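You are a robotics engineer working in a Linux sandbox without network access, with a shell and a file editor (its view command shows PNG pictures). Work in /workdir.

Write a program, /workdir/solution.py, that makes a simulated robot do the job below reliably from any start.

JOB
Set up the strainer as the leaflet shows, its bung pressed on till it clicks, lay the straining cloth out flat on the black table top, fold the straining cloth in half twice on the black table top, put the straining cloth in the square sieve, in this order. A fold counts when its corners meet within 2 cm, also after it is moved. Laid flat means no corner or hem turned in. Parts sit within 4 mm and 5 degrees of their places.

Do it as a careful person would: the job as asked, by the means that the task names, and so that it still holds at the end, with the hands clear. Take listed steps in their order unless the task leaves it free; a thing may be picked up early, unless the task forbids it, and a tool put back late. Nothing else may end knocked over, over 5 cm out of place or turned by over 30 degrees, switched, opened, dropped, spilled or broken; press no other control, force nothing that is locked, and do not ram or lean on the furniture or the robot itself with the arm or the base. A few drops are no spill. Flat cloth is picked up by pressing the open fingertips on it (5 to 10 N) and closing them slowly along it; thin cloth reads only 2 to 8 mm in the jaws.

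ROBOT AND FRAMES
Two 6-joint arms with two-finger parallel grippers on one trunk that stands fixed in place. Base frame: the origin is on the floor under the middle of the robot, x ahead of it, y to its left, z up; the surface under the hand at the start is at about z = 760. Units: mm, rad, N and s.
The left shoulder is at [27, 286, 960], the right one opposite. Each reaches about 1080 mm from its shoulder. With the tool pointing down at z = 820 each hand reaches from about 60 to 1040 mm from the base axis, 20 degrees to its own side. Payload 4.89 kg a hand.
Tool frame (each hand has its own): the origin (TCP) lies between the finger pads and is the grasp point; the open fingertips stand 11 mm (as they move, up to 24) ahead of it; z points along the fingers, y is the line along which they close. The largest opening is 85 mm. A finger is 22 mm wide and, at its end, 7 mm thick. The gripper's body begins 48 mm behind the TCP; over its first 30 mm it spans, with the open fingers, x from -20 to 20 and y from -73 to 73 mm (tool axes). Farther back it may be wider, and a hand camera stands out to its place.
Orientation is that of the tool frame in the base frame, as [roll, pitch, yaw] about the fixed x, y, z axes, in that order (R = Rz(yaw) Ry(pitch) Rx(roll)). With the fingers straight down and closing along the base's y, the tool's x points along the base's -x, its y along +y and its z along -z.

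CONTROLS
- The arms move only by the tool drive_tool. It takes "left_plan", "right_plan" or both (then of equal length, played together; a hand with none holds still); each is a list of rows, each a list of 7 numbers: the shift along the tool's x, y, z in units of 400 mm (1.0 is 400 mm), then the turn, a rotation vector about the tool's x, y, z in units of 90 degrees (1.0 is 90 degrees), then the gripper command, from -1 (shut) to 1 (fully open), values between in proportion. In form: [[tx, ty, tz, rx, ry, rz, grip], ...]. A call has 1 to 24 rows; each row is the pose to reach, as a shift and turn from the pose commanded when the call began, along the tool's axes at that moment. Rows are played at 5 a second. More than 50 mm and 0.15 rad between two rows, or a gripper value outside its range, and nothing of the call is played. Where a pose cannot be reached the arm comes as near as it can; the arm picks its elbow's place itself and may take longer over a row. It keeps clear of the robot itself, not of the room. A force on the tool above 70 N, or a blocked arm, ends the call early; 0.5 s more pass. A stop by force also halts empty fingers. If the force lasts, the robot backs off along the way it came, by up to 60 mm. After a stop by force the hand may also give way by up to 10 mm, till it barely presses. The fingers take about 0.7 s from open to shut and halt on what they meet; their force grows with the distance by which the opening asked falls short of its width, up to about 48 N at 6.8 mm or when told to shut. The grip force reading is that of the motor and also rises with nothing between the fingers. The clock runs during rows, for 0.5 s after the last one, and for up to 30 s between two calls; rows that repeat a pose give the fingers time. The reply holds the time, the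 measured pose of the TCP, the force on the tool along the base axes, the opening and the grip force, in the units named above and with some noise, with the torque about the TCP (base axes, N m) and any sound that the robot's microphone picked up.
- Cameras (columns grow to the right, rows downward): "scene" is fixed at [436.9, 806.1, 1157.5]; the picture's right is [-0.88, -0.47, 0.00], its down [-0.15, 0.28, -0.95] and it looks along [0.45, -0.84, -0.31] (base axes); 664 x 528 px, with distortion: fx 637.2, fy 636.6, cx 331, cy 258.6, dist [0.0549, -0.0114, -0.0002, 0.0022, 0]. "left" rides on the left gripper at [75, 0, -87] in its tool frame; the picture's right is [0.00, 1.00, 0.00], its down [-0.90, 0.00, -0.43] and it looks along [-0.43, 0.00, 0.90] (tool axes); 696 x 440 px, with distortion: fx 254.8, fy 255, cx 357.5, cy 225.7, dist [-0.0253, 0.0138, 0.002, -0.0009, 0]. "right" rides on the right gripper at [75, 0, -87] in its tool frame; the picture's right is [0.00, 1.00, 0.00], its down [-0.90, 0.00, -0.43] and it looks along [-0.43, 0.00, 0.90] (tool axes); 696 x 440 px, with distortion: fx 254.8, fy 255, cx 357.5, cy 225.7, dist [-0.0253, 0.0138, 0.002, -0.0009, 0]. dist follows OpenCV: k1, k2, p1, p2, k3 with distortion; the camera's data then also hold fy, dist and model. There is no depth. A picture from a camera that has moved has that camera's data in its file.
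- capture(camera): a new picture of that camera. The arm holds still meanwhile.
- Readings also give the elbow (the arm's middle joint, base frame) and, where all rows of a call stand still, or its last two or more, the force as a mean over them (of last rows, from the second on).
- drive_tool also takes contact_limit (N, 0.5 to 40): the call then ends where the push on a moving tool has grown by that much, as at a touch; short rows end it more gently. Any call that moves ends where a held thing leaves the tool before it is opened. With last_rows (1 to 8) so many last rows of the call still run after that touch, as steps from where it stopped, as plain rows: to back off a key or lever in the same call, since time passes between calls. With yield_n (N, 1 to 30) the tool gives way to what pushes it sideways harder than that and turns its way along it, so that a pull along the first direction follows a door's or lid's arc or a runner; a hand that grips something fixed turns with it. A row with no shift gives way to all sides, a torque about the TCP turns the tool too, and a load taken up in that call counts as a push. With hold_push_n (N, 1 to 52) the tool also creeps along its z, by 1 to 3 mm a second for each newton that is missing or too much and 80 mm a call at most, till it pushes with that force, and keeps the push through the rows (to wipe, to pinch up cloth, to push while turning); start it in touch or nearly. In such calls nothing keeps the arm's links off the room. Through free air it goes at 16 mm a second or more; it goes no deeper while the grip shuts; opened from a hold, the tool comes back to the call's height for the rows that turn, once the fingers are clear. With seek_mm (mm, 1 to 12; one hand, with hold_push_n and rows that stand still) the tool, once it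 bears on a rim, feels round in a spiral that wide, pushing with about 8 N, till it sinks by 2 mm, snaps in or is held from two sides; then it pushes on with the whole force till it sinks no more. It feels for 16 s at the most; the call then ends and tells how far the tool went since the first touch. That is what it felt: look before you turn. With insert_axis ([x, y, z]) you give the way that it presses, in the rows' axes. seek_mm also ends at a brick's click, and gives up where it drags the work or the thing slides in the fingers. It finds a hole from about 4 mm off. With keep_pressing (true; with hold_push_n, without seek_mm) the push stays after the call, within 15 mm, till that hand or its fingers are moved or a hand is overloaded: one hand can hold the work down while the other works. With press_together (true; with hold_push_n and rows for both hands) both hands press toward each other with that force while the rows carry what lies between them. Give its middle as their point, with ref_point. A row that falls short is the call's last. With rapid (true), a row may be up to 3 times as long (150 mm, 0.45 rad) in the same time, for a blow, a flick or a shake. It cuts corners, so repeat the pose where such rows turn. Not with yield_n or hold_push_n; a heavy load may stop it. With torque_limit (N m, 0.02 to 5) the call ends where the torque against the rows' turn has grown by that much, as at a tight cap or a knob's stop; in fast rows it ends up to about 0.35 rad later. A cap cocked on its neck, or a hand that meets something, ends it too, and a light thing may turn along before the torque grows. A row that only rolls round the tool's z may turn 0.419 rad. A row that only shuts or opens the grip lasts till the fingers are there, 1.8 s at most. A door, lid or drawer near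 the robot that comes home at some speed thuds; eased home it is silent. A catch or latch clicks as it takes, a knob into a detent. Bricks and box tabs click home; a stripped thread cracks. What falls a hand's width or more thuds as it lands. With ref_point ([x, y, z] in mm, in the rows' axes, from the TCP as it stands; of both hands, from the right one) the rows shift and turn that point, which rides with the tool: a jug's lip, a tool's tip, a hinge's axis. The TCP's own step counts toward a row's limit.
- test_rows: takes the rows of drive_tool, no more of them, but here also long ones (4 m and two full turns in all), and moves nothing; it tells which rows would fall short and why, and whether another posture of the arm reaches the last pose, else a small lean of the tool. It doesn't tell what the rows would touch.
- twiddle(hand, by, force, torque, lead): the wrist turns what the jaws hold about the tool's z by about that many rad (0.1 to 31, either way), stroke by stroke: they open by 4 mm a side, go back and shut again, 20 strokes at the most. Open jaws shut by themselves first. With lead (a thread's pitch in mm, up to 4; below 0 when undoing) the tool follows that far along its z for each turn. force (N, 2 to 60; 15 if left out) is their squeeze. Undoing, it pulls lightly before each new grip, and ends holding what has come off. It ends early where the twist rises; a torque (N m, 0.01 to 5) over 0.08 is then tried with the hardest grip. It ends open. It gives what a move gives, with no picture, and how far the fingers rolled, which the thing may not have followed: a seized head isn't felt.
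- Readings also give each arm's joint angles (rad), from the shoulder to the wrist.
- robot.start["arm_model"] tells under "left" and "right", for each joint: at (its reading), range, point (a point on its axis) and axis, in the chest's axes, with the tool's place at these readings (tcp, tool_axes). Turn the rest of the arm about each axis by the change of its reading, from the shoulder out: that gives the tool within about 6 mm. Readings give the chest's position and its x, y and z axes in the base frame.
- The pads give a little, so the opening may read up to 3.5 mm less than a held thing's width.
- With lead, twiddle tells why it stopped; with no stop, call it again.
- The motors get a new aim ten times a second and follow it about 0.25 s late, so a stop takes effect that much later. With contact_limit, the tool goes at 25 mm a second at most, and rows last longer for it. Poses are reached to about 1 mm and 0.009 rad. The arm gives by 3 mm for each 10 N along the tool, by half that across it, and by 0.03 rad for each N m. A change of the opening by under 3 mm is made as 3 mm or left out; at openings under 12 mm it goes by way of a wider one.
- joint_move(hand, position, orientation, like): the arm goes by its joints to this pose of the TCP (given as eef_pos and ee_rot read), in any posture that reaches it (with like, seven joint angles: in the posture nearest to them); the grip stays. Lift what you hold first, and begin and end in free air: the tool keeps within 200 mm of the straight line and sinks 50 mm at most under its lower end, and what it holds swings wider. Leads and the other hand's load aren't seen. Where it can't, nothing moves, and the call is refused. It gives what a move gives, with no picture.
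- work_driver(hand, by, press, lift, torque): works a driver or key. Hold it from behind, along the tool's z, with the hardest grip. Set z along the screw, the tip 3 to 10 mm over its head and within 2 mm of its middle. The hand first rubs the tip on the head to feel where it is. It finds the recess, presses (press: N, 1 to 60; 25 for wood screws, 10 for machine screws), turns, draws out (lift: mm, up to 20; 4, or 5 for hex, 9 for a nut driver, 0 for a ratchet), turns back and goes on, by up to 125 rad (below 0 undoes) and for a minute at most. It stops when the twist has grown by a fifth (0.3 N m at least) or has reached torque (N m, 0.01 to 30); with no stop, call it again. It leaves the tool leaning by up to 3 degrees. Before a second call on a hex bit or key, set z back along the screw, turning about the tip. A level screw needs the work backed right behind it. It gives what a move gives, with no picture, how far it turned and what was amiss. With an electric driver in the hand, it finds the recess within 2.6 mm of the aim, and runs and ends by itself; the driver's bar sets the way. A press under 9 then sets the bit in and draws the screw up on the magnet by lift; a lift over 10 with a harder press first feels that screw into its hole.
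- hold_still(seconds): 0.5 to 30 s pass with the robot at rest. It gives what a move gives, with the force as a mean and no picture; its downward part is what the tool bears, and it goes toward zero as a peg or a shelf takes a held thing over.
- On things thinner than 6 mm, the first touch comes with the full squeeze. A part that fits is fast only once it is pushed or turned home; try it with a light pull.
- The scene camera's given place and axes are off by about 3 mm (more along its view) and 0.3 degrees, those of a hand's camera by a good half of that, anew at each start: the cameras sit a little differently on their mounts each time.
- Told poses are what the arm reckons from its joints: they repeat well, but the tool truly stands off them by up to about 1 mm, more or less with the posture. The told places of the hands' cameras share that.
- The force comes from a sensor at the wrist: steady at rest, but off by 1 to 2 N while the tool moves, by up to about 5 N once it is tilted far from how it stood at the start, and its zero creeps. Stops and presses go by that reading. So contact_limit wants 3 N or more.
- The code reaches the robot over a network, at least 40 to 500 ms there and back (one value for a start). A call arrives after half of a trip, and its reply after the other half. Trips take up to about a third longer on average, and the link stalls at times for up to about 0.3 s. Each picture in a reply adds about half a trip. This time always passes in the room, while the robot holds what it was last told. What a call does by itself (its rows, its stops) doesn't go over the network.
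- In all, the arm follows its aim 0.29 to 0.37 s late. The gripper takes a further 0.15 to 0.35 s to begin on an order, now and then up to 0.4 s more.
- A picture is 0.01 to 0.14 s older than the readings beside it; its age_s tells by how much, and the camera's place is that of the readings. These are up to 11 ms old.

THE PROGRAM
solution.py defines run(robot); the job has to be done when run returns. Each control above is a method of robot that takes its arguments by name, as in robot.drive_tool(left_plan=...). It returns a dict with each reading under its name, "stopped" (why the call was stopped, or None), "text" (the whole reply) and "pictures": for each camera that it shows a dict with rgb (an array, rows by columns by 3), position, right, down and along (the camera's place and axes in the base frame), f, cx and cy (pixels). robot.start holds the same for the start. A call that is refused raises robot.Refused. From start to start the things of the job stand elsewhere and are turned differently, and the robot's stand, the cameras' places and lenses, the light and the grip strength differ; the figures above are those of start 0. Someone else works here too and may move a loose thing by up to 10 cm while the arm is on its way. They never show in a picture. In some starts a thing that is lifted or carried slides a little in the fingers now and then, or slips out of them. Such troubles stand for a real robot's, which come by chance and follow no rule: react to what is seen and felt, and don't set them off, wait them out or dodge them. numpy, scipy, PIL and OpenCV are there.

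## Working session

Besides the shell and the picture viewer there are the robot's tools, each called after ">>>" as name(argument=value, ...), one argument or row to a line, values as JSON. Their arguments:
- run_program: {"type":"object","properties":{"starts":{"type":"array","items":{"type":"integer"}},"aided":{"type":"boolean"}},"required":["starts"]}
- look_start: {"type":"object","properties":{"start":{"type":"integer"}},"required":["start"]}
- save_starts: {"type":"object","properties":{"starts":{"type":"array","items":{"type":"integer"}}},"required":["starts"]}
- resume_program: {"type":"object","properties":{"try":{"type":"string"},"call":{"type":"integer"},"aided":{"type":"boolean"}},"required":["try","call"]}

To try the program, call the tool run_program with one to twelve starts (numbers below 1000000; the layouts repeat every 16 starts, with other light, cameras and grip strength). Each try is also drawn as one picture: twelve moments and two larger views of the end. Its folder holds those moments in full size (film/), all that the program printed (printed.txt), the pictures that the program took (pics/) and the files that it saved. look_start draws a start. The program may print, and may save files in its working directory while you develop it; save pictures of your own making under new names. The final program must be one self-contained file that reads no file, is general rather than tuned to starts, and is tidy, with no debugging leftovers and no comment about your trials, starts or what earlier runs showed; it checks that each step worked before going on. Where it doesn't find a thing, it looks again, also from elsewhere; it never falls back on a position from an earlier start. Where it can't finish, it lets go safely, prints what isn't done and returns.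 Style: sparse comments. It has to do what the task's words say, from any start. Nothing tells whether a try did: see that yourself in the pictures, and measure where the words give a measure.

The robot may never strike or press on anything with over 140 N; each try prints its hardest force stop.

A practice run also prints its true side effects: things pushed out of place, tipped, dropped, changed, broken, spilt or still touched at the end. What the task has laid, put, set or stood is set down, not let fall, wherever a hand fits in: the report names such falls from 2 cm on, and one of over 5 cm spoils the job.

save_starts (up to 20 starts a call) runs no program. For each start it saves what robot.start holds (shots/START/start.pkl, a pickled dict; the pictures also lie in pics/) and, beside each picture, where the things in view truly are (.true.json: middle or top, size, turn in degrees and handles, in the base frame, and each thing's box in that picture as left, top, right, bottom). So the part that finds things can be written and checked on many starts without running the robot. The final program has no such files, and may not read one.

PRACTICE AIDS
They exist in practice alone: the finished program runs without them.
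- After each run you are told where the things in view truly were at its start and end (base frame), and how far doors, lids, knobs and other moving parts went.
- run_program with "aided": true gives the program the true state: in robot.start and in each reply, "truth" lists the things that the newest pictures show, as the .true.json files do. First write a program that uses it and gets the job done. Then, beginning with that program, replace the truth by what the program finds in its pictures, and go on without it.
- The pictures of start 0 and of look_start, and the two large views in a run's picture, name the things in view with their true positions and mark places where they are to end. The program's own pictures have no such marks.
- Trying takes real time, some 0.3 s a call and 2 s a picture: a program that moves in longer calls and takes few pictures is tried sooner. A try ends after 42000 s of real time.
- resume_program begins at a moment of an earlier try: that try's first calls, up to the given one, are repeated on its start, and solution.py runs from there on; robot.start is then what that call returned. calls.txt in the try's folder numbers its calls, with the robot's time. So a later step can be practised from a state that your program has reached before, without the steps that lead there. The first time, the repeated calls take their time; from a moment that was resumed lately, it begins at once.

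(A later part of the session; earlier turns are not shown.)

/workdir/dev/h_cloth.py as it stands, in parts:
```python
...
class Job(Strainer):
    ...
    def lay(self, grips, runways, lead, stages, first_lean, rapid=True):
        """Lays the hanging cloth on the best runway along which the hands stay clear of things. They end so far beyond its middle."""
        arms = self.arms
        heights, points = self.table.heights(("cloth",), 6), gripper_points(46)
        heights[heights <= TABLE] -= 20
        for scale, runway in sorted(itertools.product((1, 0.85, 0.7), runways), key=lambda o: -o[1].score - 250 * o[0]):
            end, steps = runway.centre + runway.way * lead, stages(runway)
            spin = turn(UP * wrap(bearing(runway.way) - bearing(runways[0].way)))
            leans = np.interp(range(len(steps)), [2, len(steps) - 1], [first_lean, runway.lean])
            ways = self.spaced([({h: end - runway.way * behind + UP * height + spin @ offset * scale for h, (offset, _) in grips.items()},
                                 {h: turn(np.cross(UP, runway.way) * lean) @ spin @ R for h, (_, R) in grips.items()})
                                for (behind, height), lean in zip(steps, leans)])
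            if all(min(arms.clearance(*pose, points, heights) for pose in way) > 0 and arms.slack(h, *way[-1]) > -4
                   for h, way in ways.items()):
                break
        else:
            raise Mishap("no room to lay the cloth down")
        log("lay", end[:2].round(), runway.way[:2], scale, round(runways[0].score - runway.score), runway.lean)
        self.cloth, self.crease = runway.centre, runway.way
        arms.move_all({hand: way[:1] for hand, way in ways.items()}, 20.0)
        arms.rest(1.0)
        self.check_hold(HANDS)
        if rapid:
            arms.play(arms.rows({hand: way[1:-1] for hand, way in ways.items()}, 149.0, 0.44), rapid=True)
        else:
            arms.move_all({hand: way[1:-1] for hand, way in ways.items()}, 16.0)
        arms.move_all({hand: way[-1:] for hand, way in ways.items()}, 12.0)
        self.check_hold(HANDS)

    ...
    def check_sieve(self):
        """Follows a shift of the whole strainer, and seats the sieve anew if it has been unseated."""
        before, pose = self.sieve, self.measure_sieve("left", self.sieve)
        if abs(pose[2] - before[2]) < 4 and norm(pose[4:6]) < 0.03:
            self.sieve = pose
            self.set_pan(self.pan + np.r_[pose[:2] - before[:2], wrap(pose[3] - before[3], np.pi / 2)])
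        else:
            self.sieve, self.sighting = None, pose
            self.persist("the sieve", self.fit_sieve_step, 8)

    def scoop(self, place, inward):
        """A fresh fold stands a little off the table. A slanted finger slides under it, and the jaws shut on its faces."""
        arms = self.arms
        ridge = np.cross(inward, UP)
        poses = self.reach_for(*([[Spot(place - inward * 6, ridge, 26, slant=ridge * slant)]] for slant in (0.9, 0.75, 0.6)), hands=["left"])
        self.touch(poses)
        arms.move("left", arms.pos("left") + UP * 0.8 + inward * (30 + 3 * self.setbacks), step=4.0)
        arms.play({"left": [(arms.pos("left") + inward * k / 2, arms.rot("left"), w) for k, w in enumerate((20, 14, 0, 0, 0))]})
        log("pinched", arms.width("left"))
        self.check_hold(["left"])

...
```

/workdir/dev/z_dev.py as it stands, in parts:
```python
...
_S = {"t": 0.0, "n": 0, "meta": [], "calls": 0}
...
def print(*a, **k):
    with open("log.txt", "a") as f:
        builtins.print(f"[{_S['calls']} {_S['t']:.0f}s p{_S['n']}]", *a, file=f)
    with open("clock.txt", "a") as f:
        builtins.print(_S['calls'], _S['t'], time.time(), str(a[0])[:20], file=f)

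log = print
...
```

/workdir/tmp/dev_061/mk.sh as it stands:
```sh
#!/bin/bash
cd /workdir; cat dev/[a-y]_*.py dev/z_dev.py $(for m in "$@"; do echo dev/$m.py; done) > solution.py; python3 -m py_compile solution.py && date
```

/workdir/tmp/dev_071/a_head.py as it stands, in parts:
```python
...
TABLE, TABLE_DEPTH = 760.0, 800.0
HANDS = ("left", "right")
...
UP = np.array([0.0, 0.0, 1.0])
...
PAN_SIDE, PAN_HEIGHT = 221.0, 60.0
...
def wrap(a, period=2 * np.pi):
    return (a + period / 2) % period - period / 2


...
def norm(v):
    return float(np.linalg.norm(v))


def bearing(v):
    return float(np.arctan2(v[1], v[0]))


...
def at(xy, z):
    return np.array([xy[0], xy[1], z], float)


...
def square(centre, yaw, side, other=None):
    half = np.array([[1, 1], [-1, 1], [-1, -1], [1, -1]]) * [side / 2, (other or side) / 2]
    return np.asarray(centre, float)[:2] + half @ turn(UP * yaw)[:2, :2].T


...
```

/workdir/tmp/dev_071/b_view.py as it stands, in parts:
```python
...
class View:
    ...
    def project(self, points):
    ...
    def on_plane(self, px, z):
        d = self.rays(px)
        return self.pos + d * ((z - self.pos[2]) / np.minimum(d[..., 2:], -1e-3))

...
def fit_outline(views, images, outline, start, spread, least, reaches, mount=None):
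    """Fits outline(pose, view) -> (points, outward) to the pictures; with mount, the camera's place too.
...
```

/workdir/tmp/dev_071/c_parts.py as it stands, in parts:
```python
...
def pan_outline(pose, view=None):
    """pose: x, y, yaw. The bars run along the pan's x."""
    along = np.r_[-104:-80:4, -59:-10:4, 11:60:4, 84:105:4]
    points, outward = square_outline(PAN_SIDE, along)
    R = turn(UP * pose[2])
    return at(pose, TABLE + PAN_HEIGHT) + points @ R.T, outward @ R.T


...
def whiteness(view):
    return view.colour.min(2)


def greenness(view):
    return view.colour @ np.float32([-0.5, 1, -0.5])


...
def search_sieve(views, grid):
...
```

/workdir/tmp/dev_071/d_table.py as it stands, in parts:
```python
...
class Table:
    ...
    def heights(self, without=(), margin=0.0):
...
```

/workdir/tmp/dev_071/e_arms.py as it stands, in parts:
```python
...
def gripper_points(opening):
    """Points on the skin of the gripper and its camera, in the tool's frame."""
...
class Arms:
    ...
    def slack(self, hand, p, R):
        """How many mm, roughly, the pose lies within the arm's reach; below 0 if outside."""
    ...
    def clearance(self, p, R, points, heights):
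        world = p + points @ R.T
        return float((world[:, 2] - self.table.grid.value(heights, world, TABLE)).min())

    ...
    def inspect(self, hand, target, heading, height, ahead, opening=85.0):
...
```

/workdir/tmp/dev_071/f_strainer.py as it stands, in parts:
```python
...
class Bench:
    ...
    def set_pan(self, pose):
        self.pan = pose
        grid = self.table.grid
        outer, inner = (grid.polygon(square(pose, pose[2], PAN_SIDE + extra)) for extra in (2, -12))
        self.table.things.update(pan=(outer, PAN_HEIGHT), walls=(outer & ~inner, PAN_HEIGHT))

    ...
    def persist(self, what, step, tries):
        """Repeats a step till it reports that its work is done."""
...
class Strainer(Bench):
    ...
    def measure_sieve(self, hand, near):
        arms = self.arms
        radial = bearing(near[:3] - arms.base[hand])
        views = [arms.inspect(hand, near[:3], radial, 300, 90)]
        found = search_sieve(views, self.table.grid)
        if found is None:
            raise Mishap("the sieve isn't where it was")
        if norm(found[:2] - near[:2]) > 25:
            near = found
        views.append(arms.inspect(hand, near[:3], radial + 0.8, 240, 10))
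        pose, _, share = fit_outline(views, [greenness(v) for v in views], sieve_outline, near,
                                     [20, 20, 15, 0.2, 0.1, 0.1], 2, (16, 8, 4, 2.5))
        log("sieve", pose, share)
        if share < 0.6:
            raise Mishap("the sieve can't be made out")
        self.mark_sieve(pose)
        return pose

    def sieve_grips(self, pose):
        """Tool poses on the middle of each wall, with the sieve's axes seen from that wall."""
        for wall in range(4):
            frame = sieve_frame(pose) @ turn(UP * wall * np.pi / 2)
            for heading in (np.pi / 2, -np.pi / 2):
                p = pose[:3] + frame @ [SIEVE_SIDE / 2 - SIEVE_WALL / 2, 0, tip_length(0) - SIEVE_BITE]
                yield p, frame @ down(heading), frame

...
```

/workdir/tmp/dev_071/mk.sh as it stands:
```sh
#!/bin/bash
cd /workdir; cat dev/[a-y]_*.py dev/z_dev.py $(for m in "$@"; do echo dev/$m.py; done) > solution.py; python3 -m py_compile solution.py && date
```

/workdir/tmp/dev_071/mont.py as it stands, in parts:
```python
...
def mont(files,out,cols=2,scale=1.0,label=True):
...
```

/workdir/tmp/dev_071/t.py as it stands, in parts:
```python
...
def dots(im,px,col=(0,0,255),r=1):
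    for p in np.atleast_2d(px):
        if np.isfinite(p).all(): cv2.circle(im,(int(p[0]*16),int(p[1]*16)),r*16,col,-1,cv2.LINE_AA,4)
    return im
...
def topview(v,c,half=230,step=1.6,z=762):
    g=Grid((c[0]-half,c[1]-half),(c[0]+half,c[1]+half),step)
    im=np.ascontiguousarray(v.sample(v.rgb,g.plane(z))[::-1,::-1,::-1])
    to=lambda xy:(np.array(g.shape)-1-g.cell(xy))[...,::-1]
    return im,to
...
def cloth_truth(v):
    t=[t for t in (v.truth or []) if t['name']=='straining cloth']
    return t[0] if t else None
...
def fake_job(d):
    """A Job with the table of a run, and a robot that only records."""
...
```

View /workdir/tmp/a.png

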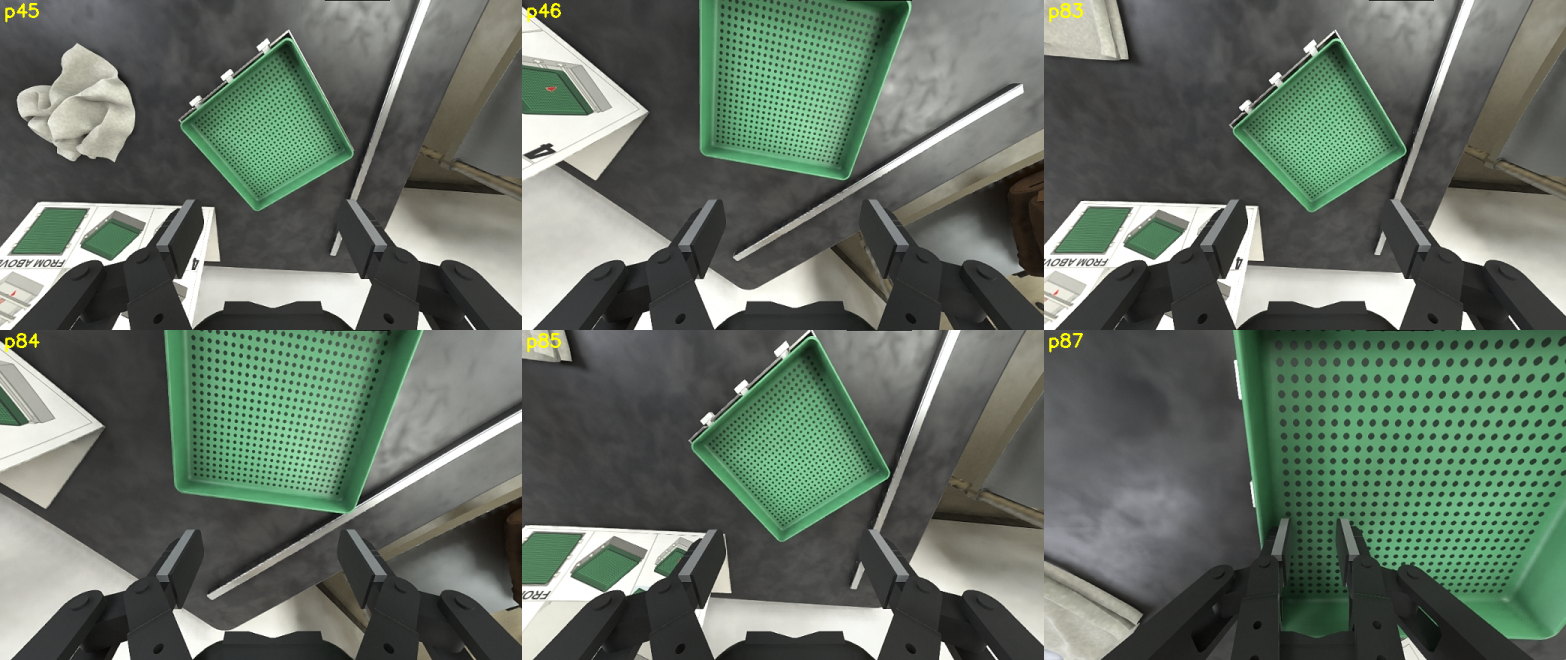

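```bash
cd /workdir && sed -n 95,193p dev/b_view.py && dev/py <<'E'
r,job=fake_job('071_start49')
def fit(views,near):
    found=search_sieve(views[:1],job.table.grid)
    out=[]
    starts=[near]+[np.r_[views[0].on_plane(views[0].project(found[:3]-UP*12), z-18)+UP*18,found[3:]] for z in (TABLE+40,TABLE+62,TABLE+85)]
    for s in starts:
        t=time.time()
        pose,_,share=fit_outline(views,[greenness(v) for v in views],sieve_outline,s,[20,20,15,0.2,0.1,0.1],2,(16,8,4,2.5))
        print('  ',s[:4],'->',pose,round(share,2),round(time.time()-t,1))
for a in (38,41,45,83,85,92,99):
    v=[r[a],r[a+1]]
    t=[x for x in v[0].truth if x['name']=='square sieve' and 'centre' in x]
    print(a,t[0]['centre'] if t else None);fit(v,job.sieve if a>44 else np.r_[t[0]['centre'][:2],802,0.2,0,0])
E
```

```text
class Grid:
    """A raster over the table: rows run along x, columns along y."""

    def __init__(self, low, high, step):
        self.low, self.step = np.array(low[:2], float), step
        self.shape = tuple(int(n) for n in np.ceil((np.array(high[:2]) - self.low) / step))
        self.xy = self.low + step * np.stack(np.indices(self.shape), -1)

    def plane(self, z):
        return np.dstack([self.xy, np.full(self.shape, z)])

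    def cell(self, xy):
        return (np.asarray(xy, float)[..., :2] - self.low) / self.step

    def place(self, cell):
        return self.low + self.step * np.asarray(cell, float)

    def value(self, image, xy, outside=0):
        cells = np.moveaxis(np.atleast_2d(self.cell(xy)), -1, 0)
        return ndimage.map_coordinates(image, cells, order=0, cval=outside)

    def polygon(self, corners):
        mask = np.zeros(self.shape, np.uint8)
        cv2.fillPoly(mask, [np.round(self.cell(corners)[:, ::-1] * 16).astype(np.int32)], 1, shift=4)
        return mask > 0


def blobs(mask, least):
    """The mask's connected parts of at least so many pixels, the largest first."""
    count, labels, stats, _ = cv2.connectedComponentsWithStats(mask.astype(np.uint8))
    order = sorted(range(1, count), key=lambda i: -stats[i, cv2.CC_STAT_AREA])
    return [labels == i for i in order if stats[i, cv2.CC_STAT_AREA] >= least]


def disc(radius):
    return cv2.getStructuringElement(cv2.MORPH_ELLIPSE, (2 * int(radius) + 1,) * 2)


def morph(mask, how, radius):
    return cv2.morphologyEx(mask.astype(np.uint8), how, disc(radius)) > 0


def find_edges(view, image, points, outward, reach):
    """For outline points: where the image falls off most steeply going outward, within reach pixels."""
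    px = view.project(points)
    normal = view.project(points + outward) - px
    along = view.project(points + np.cross(UP, outward)) - px
    along /= np.linalg.norm(along, axis=1, keepdims=True) + 1e-9
    normal -= along * (normal * along).sum(1, keepdims=True)
    normal /= np.linalg.norm(normal, axis=1, keepdims=True) + 1e-9
    steps = np.arange(-reach - 1, reach + 1.01, 0.25)
    line = px[:, None] + steps[:, None] * normal[:, None]
    profile = sum(view.pick(image, line + k * along[:, None]) for k in (-1.5, -0.5, 0.5, 1.5)) / 4
    fall = -ndimage.gaussian_filter1d(profile, 2.5, axis=1, order=1, mode="nearest") * 4
    best = 4 + np.argmax(fall[:, 4:-4] * (1 - 0.4 * (steps[4:-4] / reach) ** 2), axis=1)
    rows = np.arange(len(px))
    for _ in range(3):
        best = np.clip(best + np.argmax([fall[rows, best + k] for k in (-1, 0, 1)], axis=0) - 1, 1, len(steps) - 2)
    a, b, c = (fall[rows, best + k] for k in (-1, 0, 1))
    offset = steps[best] + 0.25 * np.clip(0.5 * (a - c) / np.minimum(a - 2 * b + c, -1e-9), -1, 1)
    seen = view.pick(view.clear, line).min(1) > 250
    return px + offset[:, None] * normal, normal, np.where(seen, b, np.nan)


def fit_outline(views, images, outline, start, spread, least, reaches, mount=None):
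    """Fits outline(pose, view) -> (points, outward) to the pictures; with mount, the camera's place too.

    Returns the pose, the mount, and the share of the visible outline that lies on an edge."""
    n = len(start)
    # The last unknown is the number of pixels by which blur widens the outline.
    prior = np.r_[start, [] if mount is None else np.zeros(6), 0.0]
    spread = np.r_[spread, [] if mount is None else [2.5, 2.5, 4.0, 0.004, 0.004, 0.004], 0.4]
    x, share = np.r_[start, [] if mount is None else mount, 0.0], 0.0

    def misses(x):
        out = []
        for view, (px, normal, use) in zip(views, found):
            if mount is not None:
                view.remount(x[n:-1])
            out.append(((view.project(outline(x[:n], view)[0][use]) - px[use]) * normal[use]).sum(1))
        return np.concatenate(out) + x[-1]

    def cost(x):
        r = misses(x) / scale
        return np.r_[0.5 * np.sign(r) * np.sqrt(np.log1p(r * r)), (x - prior) / spread]

    for reach in reaches:
        found, visible = [], 0
        for view, image in zip(views, images):
            px, normal, strength = find_edges(view, image, *outline(x[:n], view), reach)
            found.append((px, normal, np.nan_to_num(strength) > least))
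            visible += np.isfinite(strength).sum()
        if sum(use.sum() for _, _, use in found) < 15:
            return x[:n], x[n:-1], 0.0
        scale = max(0.3, reach / 6)
        x = least_squares(cost, x, x_scale=spread, max_nfev=25).x
        share = (np.abs(misses(x)) < 1.0).sum() / visible
    _S["grow"] = x[-1]
    return x[:n], x[n:-1], share
38 [766.0, -334.0, 786.0]
   [ 766.  -334.   802.     0.2] -> [ 767.98 -333.95  802.15    0.16   -0.      0.  ] 1.0 0.1
   [ 774.71 -332.62  800.      0.16] -> [ 767.98 -333.96  802.15    0.16   -0.      0.  ] 1.0 0.1
   [ 768.4  -333.55  822.      0.16] -> [ 767.98 -333.95  802.17    0.16   -0.      0.  ] 1.0 0.1
   [ 761.81 -334.53  845.      0.16] -> [ 767.97 -333.94  802.2     0.16   -0.      0.  ] 1.0 0.1
41 [430.0, 41.0, 778.0]
   [430.   41.  802.    0.2] -> [429.69  40.85 794.33   0.26  -0.     0.  ] 1.0 0.1
   [433.32  37.62 800.     0.26] -> [429.69  40.85 794.33   0.26  -0.     0.  ] 1.0 0.1
   [428.6   42.28 822.     0.26] -> [429.69  40.86 794.36   0.26  -0.     0.  ] 1.0 0.1
   [423.66  47.16 845.     0.26] -> [429.68  40.86 794.4    0.26  -0.     0.  ] 1.0 0.1
45 [669.0, 469.0, 827.0]
   [669.14 467.99 844.21   0.69] -> [669.14 467.99 844.21   0.69   0.     0.  ] 1.0 0.1
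   [688.98 468.9  800.     0.69] -> [699.52 464.85 804.9    0.69   0.07   0.06] 0.62 0.2
   [682.21 468.29 822.     0.69] -> [669.16 467.99 844.17   0.69   0.     0.  ] 1.0 0.1
   [675.13 467.66 845.     0.69] -> [669.14 467.99 844.21   0.69   0.     0.  ] 1.0 0.1
83 [672.0, 483.0, 827.0]
   [669.14 467.99 844.21   0.69] -> [672.97 481.28 844.29   0.74   0.    -0.  ] 1.0 0.1
   [692.24 485.63 800.     0.74] -> [694.5  480.52 812.52   0.74   0.01   0.01] 0.8 0.2
   [685.47 484.05 822.     0.74] -> [672.98 481.28 844.27   0.74   0.    -0.  ] 1.0 0.1
   [678.4  482.39 845.     0.74] -> [672.98 481.28 844.29   0.74   0.    -0.  ] 1.0 0.1
85 [672.0, 483.0, 827.0]
   [669.14 467.99 844.21   0.69] -> [672.94 481.66 844.15   0.74   0.     0.  ] 1.0 0.1
   [689.15 484.08 800.     0.73] -> [703.28 479.94 808.91   0.74   0.03   0.03] 0.63 0.3
   [683.55 483.21 822.     0.73] -> [672.94 481.66 844.12   0.74   0.     0.  ] 1.0 0.1
   [677.71 482.3  845.     0.73] -> [672.94 481.66 844.15   0.74   0.     0.  ] 1.0 0.1
92 [667.0, 479.0, 827.0]
   [669.14 467.99 844.21   0.69] -> [667.41 477.66 844.18   0.73  -0.    -0.  ] 1.0 0.1
   [687.73 473.06 800.     0.74] -> [696.78 476.71 803.92   0.73   0.04   0.03] 0.5 0.2
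   [680.83 474.71 822.     0.74] -> [667.41 477.66 844.16   0.73  -0.    -0.  ] 1.0 0.1
   [673.62 476.44 845.     0.74] -> [667.41 477.66 844.18   0.73  -0.    -0.  ] 1.0 0.1
99 [667.0, 479.0, 827.0]
   [669.14 467.99 844.21   0.69] -> [667.14 477.61 844.05   0.73  -0.    -0.  ] 1.0 0.1
   [687.22 473.41 800.     0.73] -> [697.7  476.16 811.86   0.74  -0.02   0.02] 0.62 0.2
   [680.43 474.93 822.     0.73] -> [667.15 477.61 844.03   0.73  -0.    -0.  ] 1.0 0.1
   [673.33 476.52 845.     0.73] -> [667.14 477.61 844.06   0.73  -0.    -0.  ] 1.0 0.1
```

```bash
cd /workdir && dev/py <<'E'
r=Run('078_start44');ims=[]
for n in (1,2,7,8):
    v=r[n];t=cloth_truth(v)
    im,to=topview(v,t['centre'],190 if n<3 else 110,0.85 if n<3 else 0.49)
    for i,k in enumerate(t['own_corners']):
        p=to(v.on_plane(v.project(np.array(k)),762));dots(im,p,(0,0,255),2);cv2.putText(im,str(i),(int(p[0])+3,int(p[1])-3),0,.45,(255,0,0),1)
    ims.append(cv2.resize(im,(448,448)))
for n in (3,4,5,10):
    v=r[n];t=cloth_truth(v);c=v.project(np.array(t['centre']));size=220 if n!=5 else 150;px=448
    im=cv2.resize(cv2.getRectSubPix(bgr(v),(size,size),(float(c[0]),float(c[1]))),(px,px),interpolation=cv2.INTER_CUBIC)
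    for i,k in enumerate(np.array(t['own_corners'])):
        p=(v.project(k)-c)*px/size+px/2;dots(im,p,(0,0,255),2);cv2.putText(im,str(i),(int(p[0])+3,int(p[1])-3),0,.4,(255,0,0),1)
    ims.append(im)
mont(ims,'/workdir/tmp/a.png',4,1)
E
```

```text
(no output)
```

View /workdir/tmp/a.png

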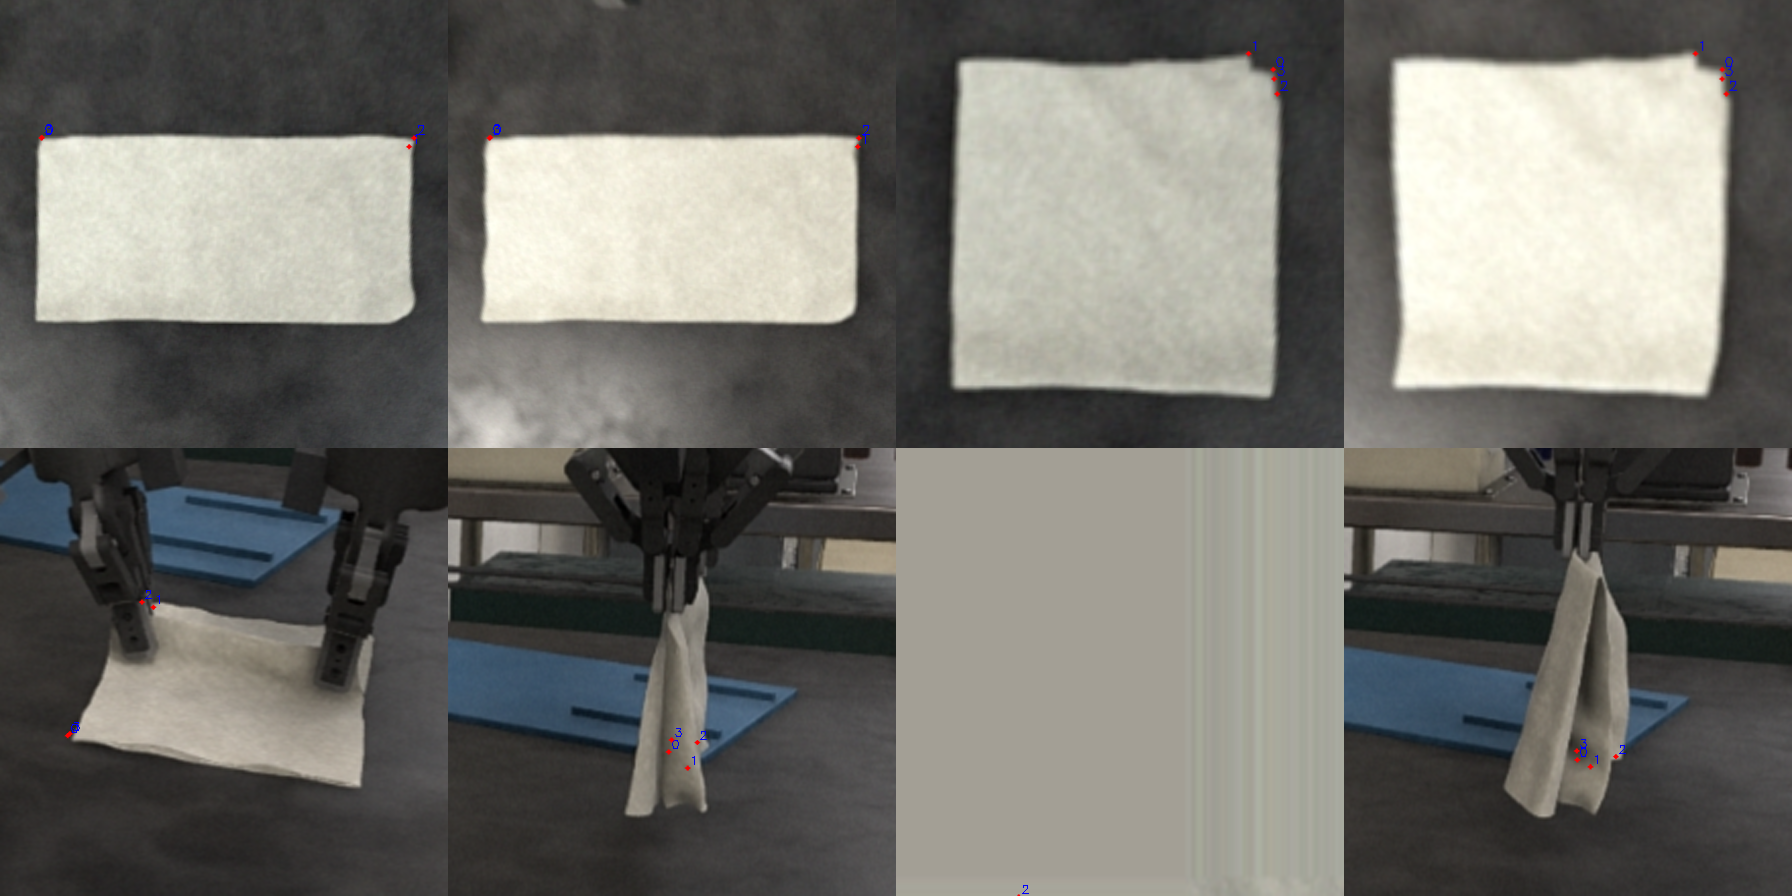

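```bash
cd /workdir && python3 - <<'E'
p='dev/f_strainer.py';s=open(p).read()
old=s[s.index("        if norm(found[:2] - near[:2]) > 25:\n"):s.index('        log("sieve", pose, share)')]
new='''        pixel = views[0].project(found[:3] - UP * 12)
        starts = [np.r_[views[0].on_plane(pixel, z - 18) + UP * 18, found[3:]] for z in (near[2], TABLE + 40, TABLE + 62, TABLE + 85)]
        views.append(arms.inspect(hand, starts[0][:3], radial + 0.8, 240, 10))
        images, spread = [greenness(v) for v in views], [20, 20, 15, 0.2, 0.1, 0.1]
        pose, _, share = max((fit_outline(views, images, sieve_outline, start, spread, 2, (16, 8, 4, 2.5)) for start in [near] + starts),
                             key=lambda fit: fit[2])
'''
s=s.replace(old,new)
s=s.replace('''    def sieve_grips(self, pose):''','''    def recheck_covered_pan(self):
        """With the sieve in it, two of the pan's walls show from over the corner between them."""
        corner = min(square(self.pan, self.pan[2], PAN_SIDE + 30), key=lambda q: norm(q - self.arms.base["left"][:2]))
        _S["tag"] = "covered"
        view = self.arms.inspect("left", at(corner, TABLE + PAN_HEIGHT), bearing(self.pan[:2] - corner), 260, 0)
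        points, outward = pan_outline(self.pan)
        shown = ((view.pos - points) * outward).sum(1) > -40
        pose, _, share = fit_outline([view], [whiteness(view)], lambda pose, _: [part[shown] for part in pan_outline(pose)],
                                     self.pan, [4, 4, 0.03], 2, (6, 4, 2.5, 2))
        log("covered", pose, pose - self.pan, share)
        if share > 0.6:
            self.set_pan(pose)

    def sieve_grips(self, pose):''')
open(p,'w').write(s)
p='dev/h_cloth.py';s=open(p).read()
old=s[s.index("        if abs(pose[2] - before[2]) < 4 and norm(pose[4:6]) < 0.03:"):s.index("    def scoop(self")]
new='''        _S["x"] = self.pan; self.recheck_covered_pan(); self.set_pan(_S["x"])
        if norm(pose[:3] - before[:3]) > 1.5 or norm(pose[4:6]) > 0.025:
            self.set_pan(self.pan + np.r_[pose[:2] - before[:2], wrap(pose[3] - before[3], np.pi / 2)])
            self.recheck_covered_pan()
            self.sieve, self.sighting = None, pose
            self.persist("the sieve", self.fit_sieve_step, 8)

'''
s=s.replace(old,new)
s=s.replace('''        heights, points = self.table.heights(("cloth",), 6), gripper_points(46)
''','''        heights = self.table.heights(("cloth",), 6)
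        points = {h: np.vstack([gripper_points(0), gripper_points(46) + self.stills[h] * 46]) for h in HANDS}
''')
s=s.replace("min(arms.clearance(*pose, points, heights) for pose in way) > 0 and arms.slack(h, *way[-1]) > -4","min(arms.clearance(*pose, points[h], heights) for pose in way) > 0 and arms.slack(h, *way[-1]) > -4")
open(p,'w').write(s)
p='dev/lg2';s=open(p).read()
s=s.replace("""(f'x{n[4]}/{n[5]}' if (n[4],n[5])!=(1,0) else '')""","""(f'x{n[4]}/{n[5]}/{n[6]}' if (n[4],n[5])!=(1,0) else '')""")
s=s.replace("""elif x.startswith(('corners',""","""elif x.startswith(('gentle','corners',""")
s=s.replace("""+f' o{n[13]}'""","""+f' o{n[13]}'
            K=[n[3*i:3*i+3] for i in range(4)];import math;g=max(math.dist(a,b) for a in K for b in K)
            if g<60: tr+=f' GAP{g:.0f}'""")
open(p,'w').write(s)
E
sed -n '/def check_sieve/,/def scoop/p' dev/h_cloth.py
dev/mk.sh m8
```

```text
    def check_sieve(self):
        """Follows a shift of the whole strainer, and seats the sieve anew if it has been unseated."""
        before, pose = self.sieve, self.measure_sieve("left", self.sieve)
        _S["x"] = self.pan; self.recheck_covered_pan(); self.set_pan(_S["x"])
        if norm(pose[:3] - before[:3]) > 1.5 or norm(pose[4:6]) > 0.025:
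            self.set_pan(self.pan + np.r_[pose[:2] - before[:2], wrap(pose[3] - before[3], np.pi / 2)])
            self.recheck_covered_pan()
            self.sieve, self.sighting = None, pose
            self.persist("the sieve", self.fit_sieve_step, 8)

    def scoop(self, place, inward):
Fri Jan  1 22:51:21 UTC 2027
```

>>> run_program(
  starts=[79,72,68,70,73,75],
  aided=true,
)

```text
start 79: the program ran to its end; ended at 1474 s after 616 calls; force stops 0; side effects: none; picture: runs/079_start79/film.png
truly, at the start (base frame, mm): straining pan middle [678.0, 359.0, 790.0], turned 85.0 degrees; support bar middle [358.0, -166.0, 781.0], turned -95.0 degrees; support bar middle [404.0, -170.0, 781.0], turned -95.0 degrees; support bar middle [450.0, -175.0, 781.0], turned -95.0 degrees; square sieve middle [673.0, -222.0, 786.0], turned -9.0 degrees; drain bung middle [418.0, 138.0, 772.0], turned 112.0 degrees; straining cloth middle [678.0, 65.0, 781.0], its own corners [[641.0, 51.0, 761.0], [699.0, -25.0, 760.0], [730.0, 62.0, 802.0], [581.0, 173.0, 761.0]], 21% lying open; black table top top [625.0, 100.0, 760.0], turned 0.0 degrees; square sieve top [673.0, -222.0, 772.0], turned -9.0 degrees; sieve board middle [525.0, -182.0, 768.0], turned -95.0 degrees; aluminium guide bar middle [650.0, 630.0, 769.0], turned -2.0 degrees
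truly, at the end (base frame, mm): straining pan middle [679.0, 359.0, 790.0], turned 85.0 degrees; support bar middle [748.0, 353.0, 803.0], turned -95.0 degrees; support bar middle [680.0, 358.0, 803.0], turned -95.0 degrees; support bar middle [609.0, 365.0, 803.0], turned -95.0 degrees; square sieve middle [680.0, 359.0, 827.0], turned -5.0 degrees; straining cloth middle [395.0, 149.0, 762.0], its own corners [[544.0, 300.0, 767.0], [545.0, -8.0, 761.0], [232.0, -5.0, 761.0], [250.0, 302.0, 761.0]], 96% lying open; black table top top [625.0, 100.0, 760.0], turned 0.0 degrees; square sieve top [680.0, 359.0, 813.0], turned 85.0 degrees; sieve board middle [524.0, -185.0, 768.0], turned -95.0 degrees; aluminium guide bar middle [650.0, 630.0, 769.0], turned -2.0 degrees; strainer leaflet middle [920.0, 94.0, 893.0], turned -92.0 degrees

start 72: the program ran to its end; ended at 1348 s after 598 calls; force stops 0; side effects: none; picture: runs/079_start72/film.png
truly, at the start (base frame, mm): straining pan middle [561.0, 418.0, 790.0], turned 4.0 degrees; support bar middle [382.0, -289.0, 781.0], turned -72.0 degrees; support bar middle [426.0, -275.0, 781.0], turned -72.0 degrees; support bar middle [470.0, -261.0, 781.0], turned -72.0 degrees; square sieve middle [809.0, -303.0, 784.0], turned 104.0 degrees; drain bung middle [433.0, 184.0, 772.0], turned 74.0 degrees; straining cloth middle [642.0, 58.0, 776.0], its own corners [[602.0, 45.0, 761.0], [681.0, -63.0, 770.0], [753.0, 56.0, 761.0], [528.0, 172.0, 761.0]], 37% lying open; black table top top [625.0, 100.0, 760.0], turned 0.0 degrees; square sieve top [808.0, -303.0, 770.0], turned 104.0 degrees; sieve board middle [542.0, -237.0, 768.0], turned -72.0 degrees
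truly, at the end (base frame, mm): straining pan middle [561.0, 418.0, 790.0], turned 4.0 degrees; support bar middle [567.0, 349.0, 803.0], turned 4.0 degrees; support bar middle [561.0, 418.0, 803.0], turned 4.0 degrees; support bar middle [556.0, 488.0, 803.0], turned -176.0 degrees; square sieve middle [562.0, 416.0, 827.0], turned 94.0 degrees; straining cloth middle [423.0, 92.0, 762.0], its own corners [[545.0, 246.0, 761.0], [263.0, 238.0, 769.0], [277.0, -73.0, 761.0], [556.0, -34.0, 761.0]], 95% lying open; black table top top [625.0, 100.0, 760.0], turned 0.0 degrees; square sieve top [562.0, 416.0, 813.0], turned 4.0 degrees; sieve board middle [542.0, -237.0, 768.0], turned -72.0 degrees; strainer leaflet middle [927.0, 86.0, 893.0], turned -89.0 degrees

start 68: the program ran to its end; ended at 916 s after 420 calls; force stops 0; side effects: none; picture: runs/079_start68/film.png
truly, at the start (base frame, mm): straining pan middle [678.0, 451.0, 790.0], turned -97.0 degrees; support bar middle [609.0, -246.0, 781.0], turned -97.0 degrees; support bar middle [654.0, -251.0, 781.0], turned -97.0 degrees; support bar middle [700.0, -257.0, 781.0], turned -97.0 degrees; square sieve middle [865.0, -310.0, 786.0], turned 130.0 degrees; drain bung middle [600.0, -11.0, 772.0], turned 85.0 degrees; straining cloth middle [728.0, 100.0, 778.0], its own corners [[706.0, 78.0, 761.0], [768.0, 29.0, 761.0], [807.0, 184.0, 761.0], [571.0, 154.0, 762.0]], 36% lying open; black table top top [725.0, 150.0, 760.0], turned 0.0 degrees; square sieve top [865.0, -310.0, 772.0], turned 130.0 degrees; sieve board middle [775.0, -266.0, 768.0], turned -97.0 degrees
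truly, at the end (base frame, mm): straining pan middle [678.0, 451.0, 790.0], turned -97.0 degrees; support bar middle [748.0, 442.0, 803.0], turned -97.0 degrees; support bar middle [679.0, 451.0, 803.0], turned -97.0 degrees; support bar middle [610.0, 459.0, 803.0], turned -97.0 degrees; square sieve middle [677.0, 449.0, 827.0], turned 173.0 degrees; straining cloth middle [685.0, 435.0, 818.0], its own corners [[732.0, 342.0, 817.0], [738.0, 351.0, 813.0], [711.0, 344.0, 831.0], [729.0, 342.0, 827.0]], 26% lying open; black table top top [725.0, 150.0, 760.0], turned 0.0 degrees; square sieve top [677.0, 449.0, 813.0], turned -97.0 degrees; aluminium guide bar middle [750.0, 680.0, 769.0], turned -2.0 degrees; strainer leaflet middle [989.0, 198.0, 893.0], turned -94.0 degrees

start 70: the program ran to its end; ended at 1485 s after 643 calls; force stops 0; side effects: none; picture: runs/079_start70/film.png
truly, at the start (base frame, mm): straining pan middle [732.0, 388.0, 790.0], turned 85.0 degrees; support bar middle [487.0, -219.0, 781.0], turned -92.0 degrees; support bar middle [533.0, -220.0, 781.0], turned -92.0 degrees; support bar middle [579.0, -222.0, 781.0], turned -92.0 degrees; square sieve middle [795.0, -268.0, 786.0], turned 28.0 degrees; drain bung middle [538.0, 76.0, 772.0], turned 91.0 degrees; straining cloth middle [727.0, 66.0, 778.0], its own corners [[698.0, 46.0, 761.0], [735.0, -33.0, 761.0], [803.0, 112.0, 761.0], [623.0, 154.0, 761.0]], 32% lying open; black table top top [675.0, 150.0, 760.0], turned 0.0 degrees; square sieve top [795.0, -268.0, 772.0], turned 28.0 degrees; sieve board middle [655.0, -224.0, 768.0], turned -92.0 degrees
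truly, at the end (base frame, mm): straining pan middle [732.0, 388.0, 790.0], turned 85.0 degrees; support bar middle [802.0, 382.0, 803.0], turned -95.0 degrees; support bar middle [733.0, 388.0, 803.0], turned -95.0 degrees; support bar middle [663.0, 394.0, 803.0], turned -95.0 degrees; square sieve middle [733.0, 388.0, 827.0], turned 175.0 degrees; straining cloth middle [467.0, 121.0, 762.0], its own corners [[600.0, -54.0, 764.0], [599.0, 227.0, 761.0], [336.0, 296.0, 761.0], [338.0, 30.0, 787.0]], 92% lying open; black table top top [675.0, 150.0, 760.0], turned 0.0 degrees; square sieve top [733.0, 388.0, 813.0], turned 85.0 degrees; sieve board middle [655.0, -224.0, 768.0], turned -92.0 degrees; strainer leaflet middle [979.0, 130.0, 893.0], turned -90.0 degrees

start 73: the program ran to its end; ended at 1589 s after 683 calls; force stops 0; side effects: none; picture: runs/079_start73/film.png
truly, at the start (base frame, mm): straining pan middle [709.0, 381.0, 790.0], turned 85.0 degrees; support bar middle [436.0, -344.0, 781.0], turned -92.0 degrees; support bar middle [481.0, -345.0, 781.0], turned -92.0 degrees; support bar middle [527.0, -347.0, 781.0], turned -92.0 degrees; square sieve middle [721.0, -437.0, 786.0], turned -57.0 degrees; drain bung middle [530.0, 333.0, 772.0], turned -34.0 degrees; straining cloth middle [670.0, -17.0, 781.0], its own corners [[660.0, -47.0, 767.0], [764.0, -8.0, 774.0], [735.0, 29.0, 761.0], [525.0, -21.0, 761.0]], 28% lying open; black table top top [625.0, 50.0, 760.0], turned 0.0 degrees; square sieve top [721.0, -437.0, 772.0], turned -57.0 degrees; sieve board middle [603.0, -349.0, 768.0], turned -92.0 degrees; strainer leaflet middle [916.0, -45.0, 893.0], turned -89.0 degrees
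truly, at the end (base frame, mm): straining pan middle [710.0, 381.0, 790.0], turned 85.0 degrees; support bar middle [780.0, 375.0, 803.0], turned -94.0 degrees; support bar middle [711.0, 381.0, 803.0], turned -95.0 degrees; support bar middle [640.0, 387.0, 803.0], turned -95.0 degrees; square sieve middle [711.0, 381.0, 827.0], turned -95.0 degrees; straining cloth middle [517.0, 46.0, 771.0], its own corners [[427.0, 129.0, 761.0], [434.0, 52.0, 764.0], [433.0, -28.0, 761.0], [457.0, -33.0, 761.0]], 30% lying open; black table top top [625.0, 50.0, 760.0], turned 0.0 degrees; square sieve top [711.0, 381.0, 813.0], turned 85.0 degrees; strainer leaflet middle [916.0, -45.0, 893.0], turned -89.0 degrees; sieve board middle [603.0, -349.0, 768.0], turned -92.0 degrees

start 75: the program ran to its end; ended at 1347 s after 638 calls; force stops 0; side effects: none; picture: runs/079_start75/film.png
truly, at the start (base frame, mm): straining pan middle [615.0, 437.0, 790.0], turned -71.0 degrees; support bar middle [498.0, -294.0, 781.0], turned -80.0 degrees; support bar middle [544.0, -286.0, 781.0], turned -80.0 degrees; support bar middle [589.0, -279.0, 781.0], turned -80.0 degrees; square sieve middle [813.0, -315.0, 786.0], turned -119.0 degrees; drain bung middle [418.0, 229.0, 772.0], turned -152.0 degrees; straining cloth middle [683.0, 138.0, 777.0], its own corners [[667.0, 110.0, 761.0], [775.0, 92.0, 787.0], [819.0, 157.0, 761.0], [609.0, 251.0, 761.0]], 36% lying open; black table top top [625.0, 150.0, 760.0], turned 0.0 degrees; square sieve top [813.0, -315.0, 772.0], turned -119.0 degrees; sieve board middle [664.0, -266.0, 768.0], turned -80.0 degrees; strainer leaflet middle [913.0, 155.0, 893.0], turned -94.0 degrees; aluminium guide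 bar middle [650.0, 680.0, 769.0], turned -2.0 degrees
truly, at the end (base frame, mm): straining pan middle [616.0, 436.0, 790.0], turned -71.0 degrees; support bar middle [550.0, 413.0, 803.0], turned -71.0 degrees; support bar middle [616.0, 436.0, 803.0], turned -71.0 degrees; support bar middle [682.0, 460.0, 803.0], turned -71.0 degrees; square sieve middle [616.0, 435.0, 827.0], turned -71.0 degrees; straining cloth middle [503.0, 63.0, 762.0], its own corners [[577.0, 222.0, 767.0], [575.0, -93.0, 761.0], [579.0, -92.0, 771.0], [574.0, 215.0, 772.0]], 50% lying open; black table top top [625.0, 150.0, 760.0], turned 0.0 degrees; square sieve top [616.0, 435.0, 813.0], turned -71.0 degrees; sieve board middle [664.0, -269.0, 768.0], turned -80.0 degrees
```

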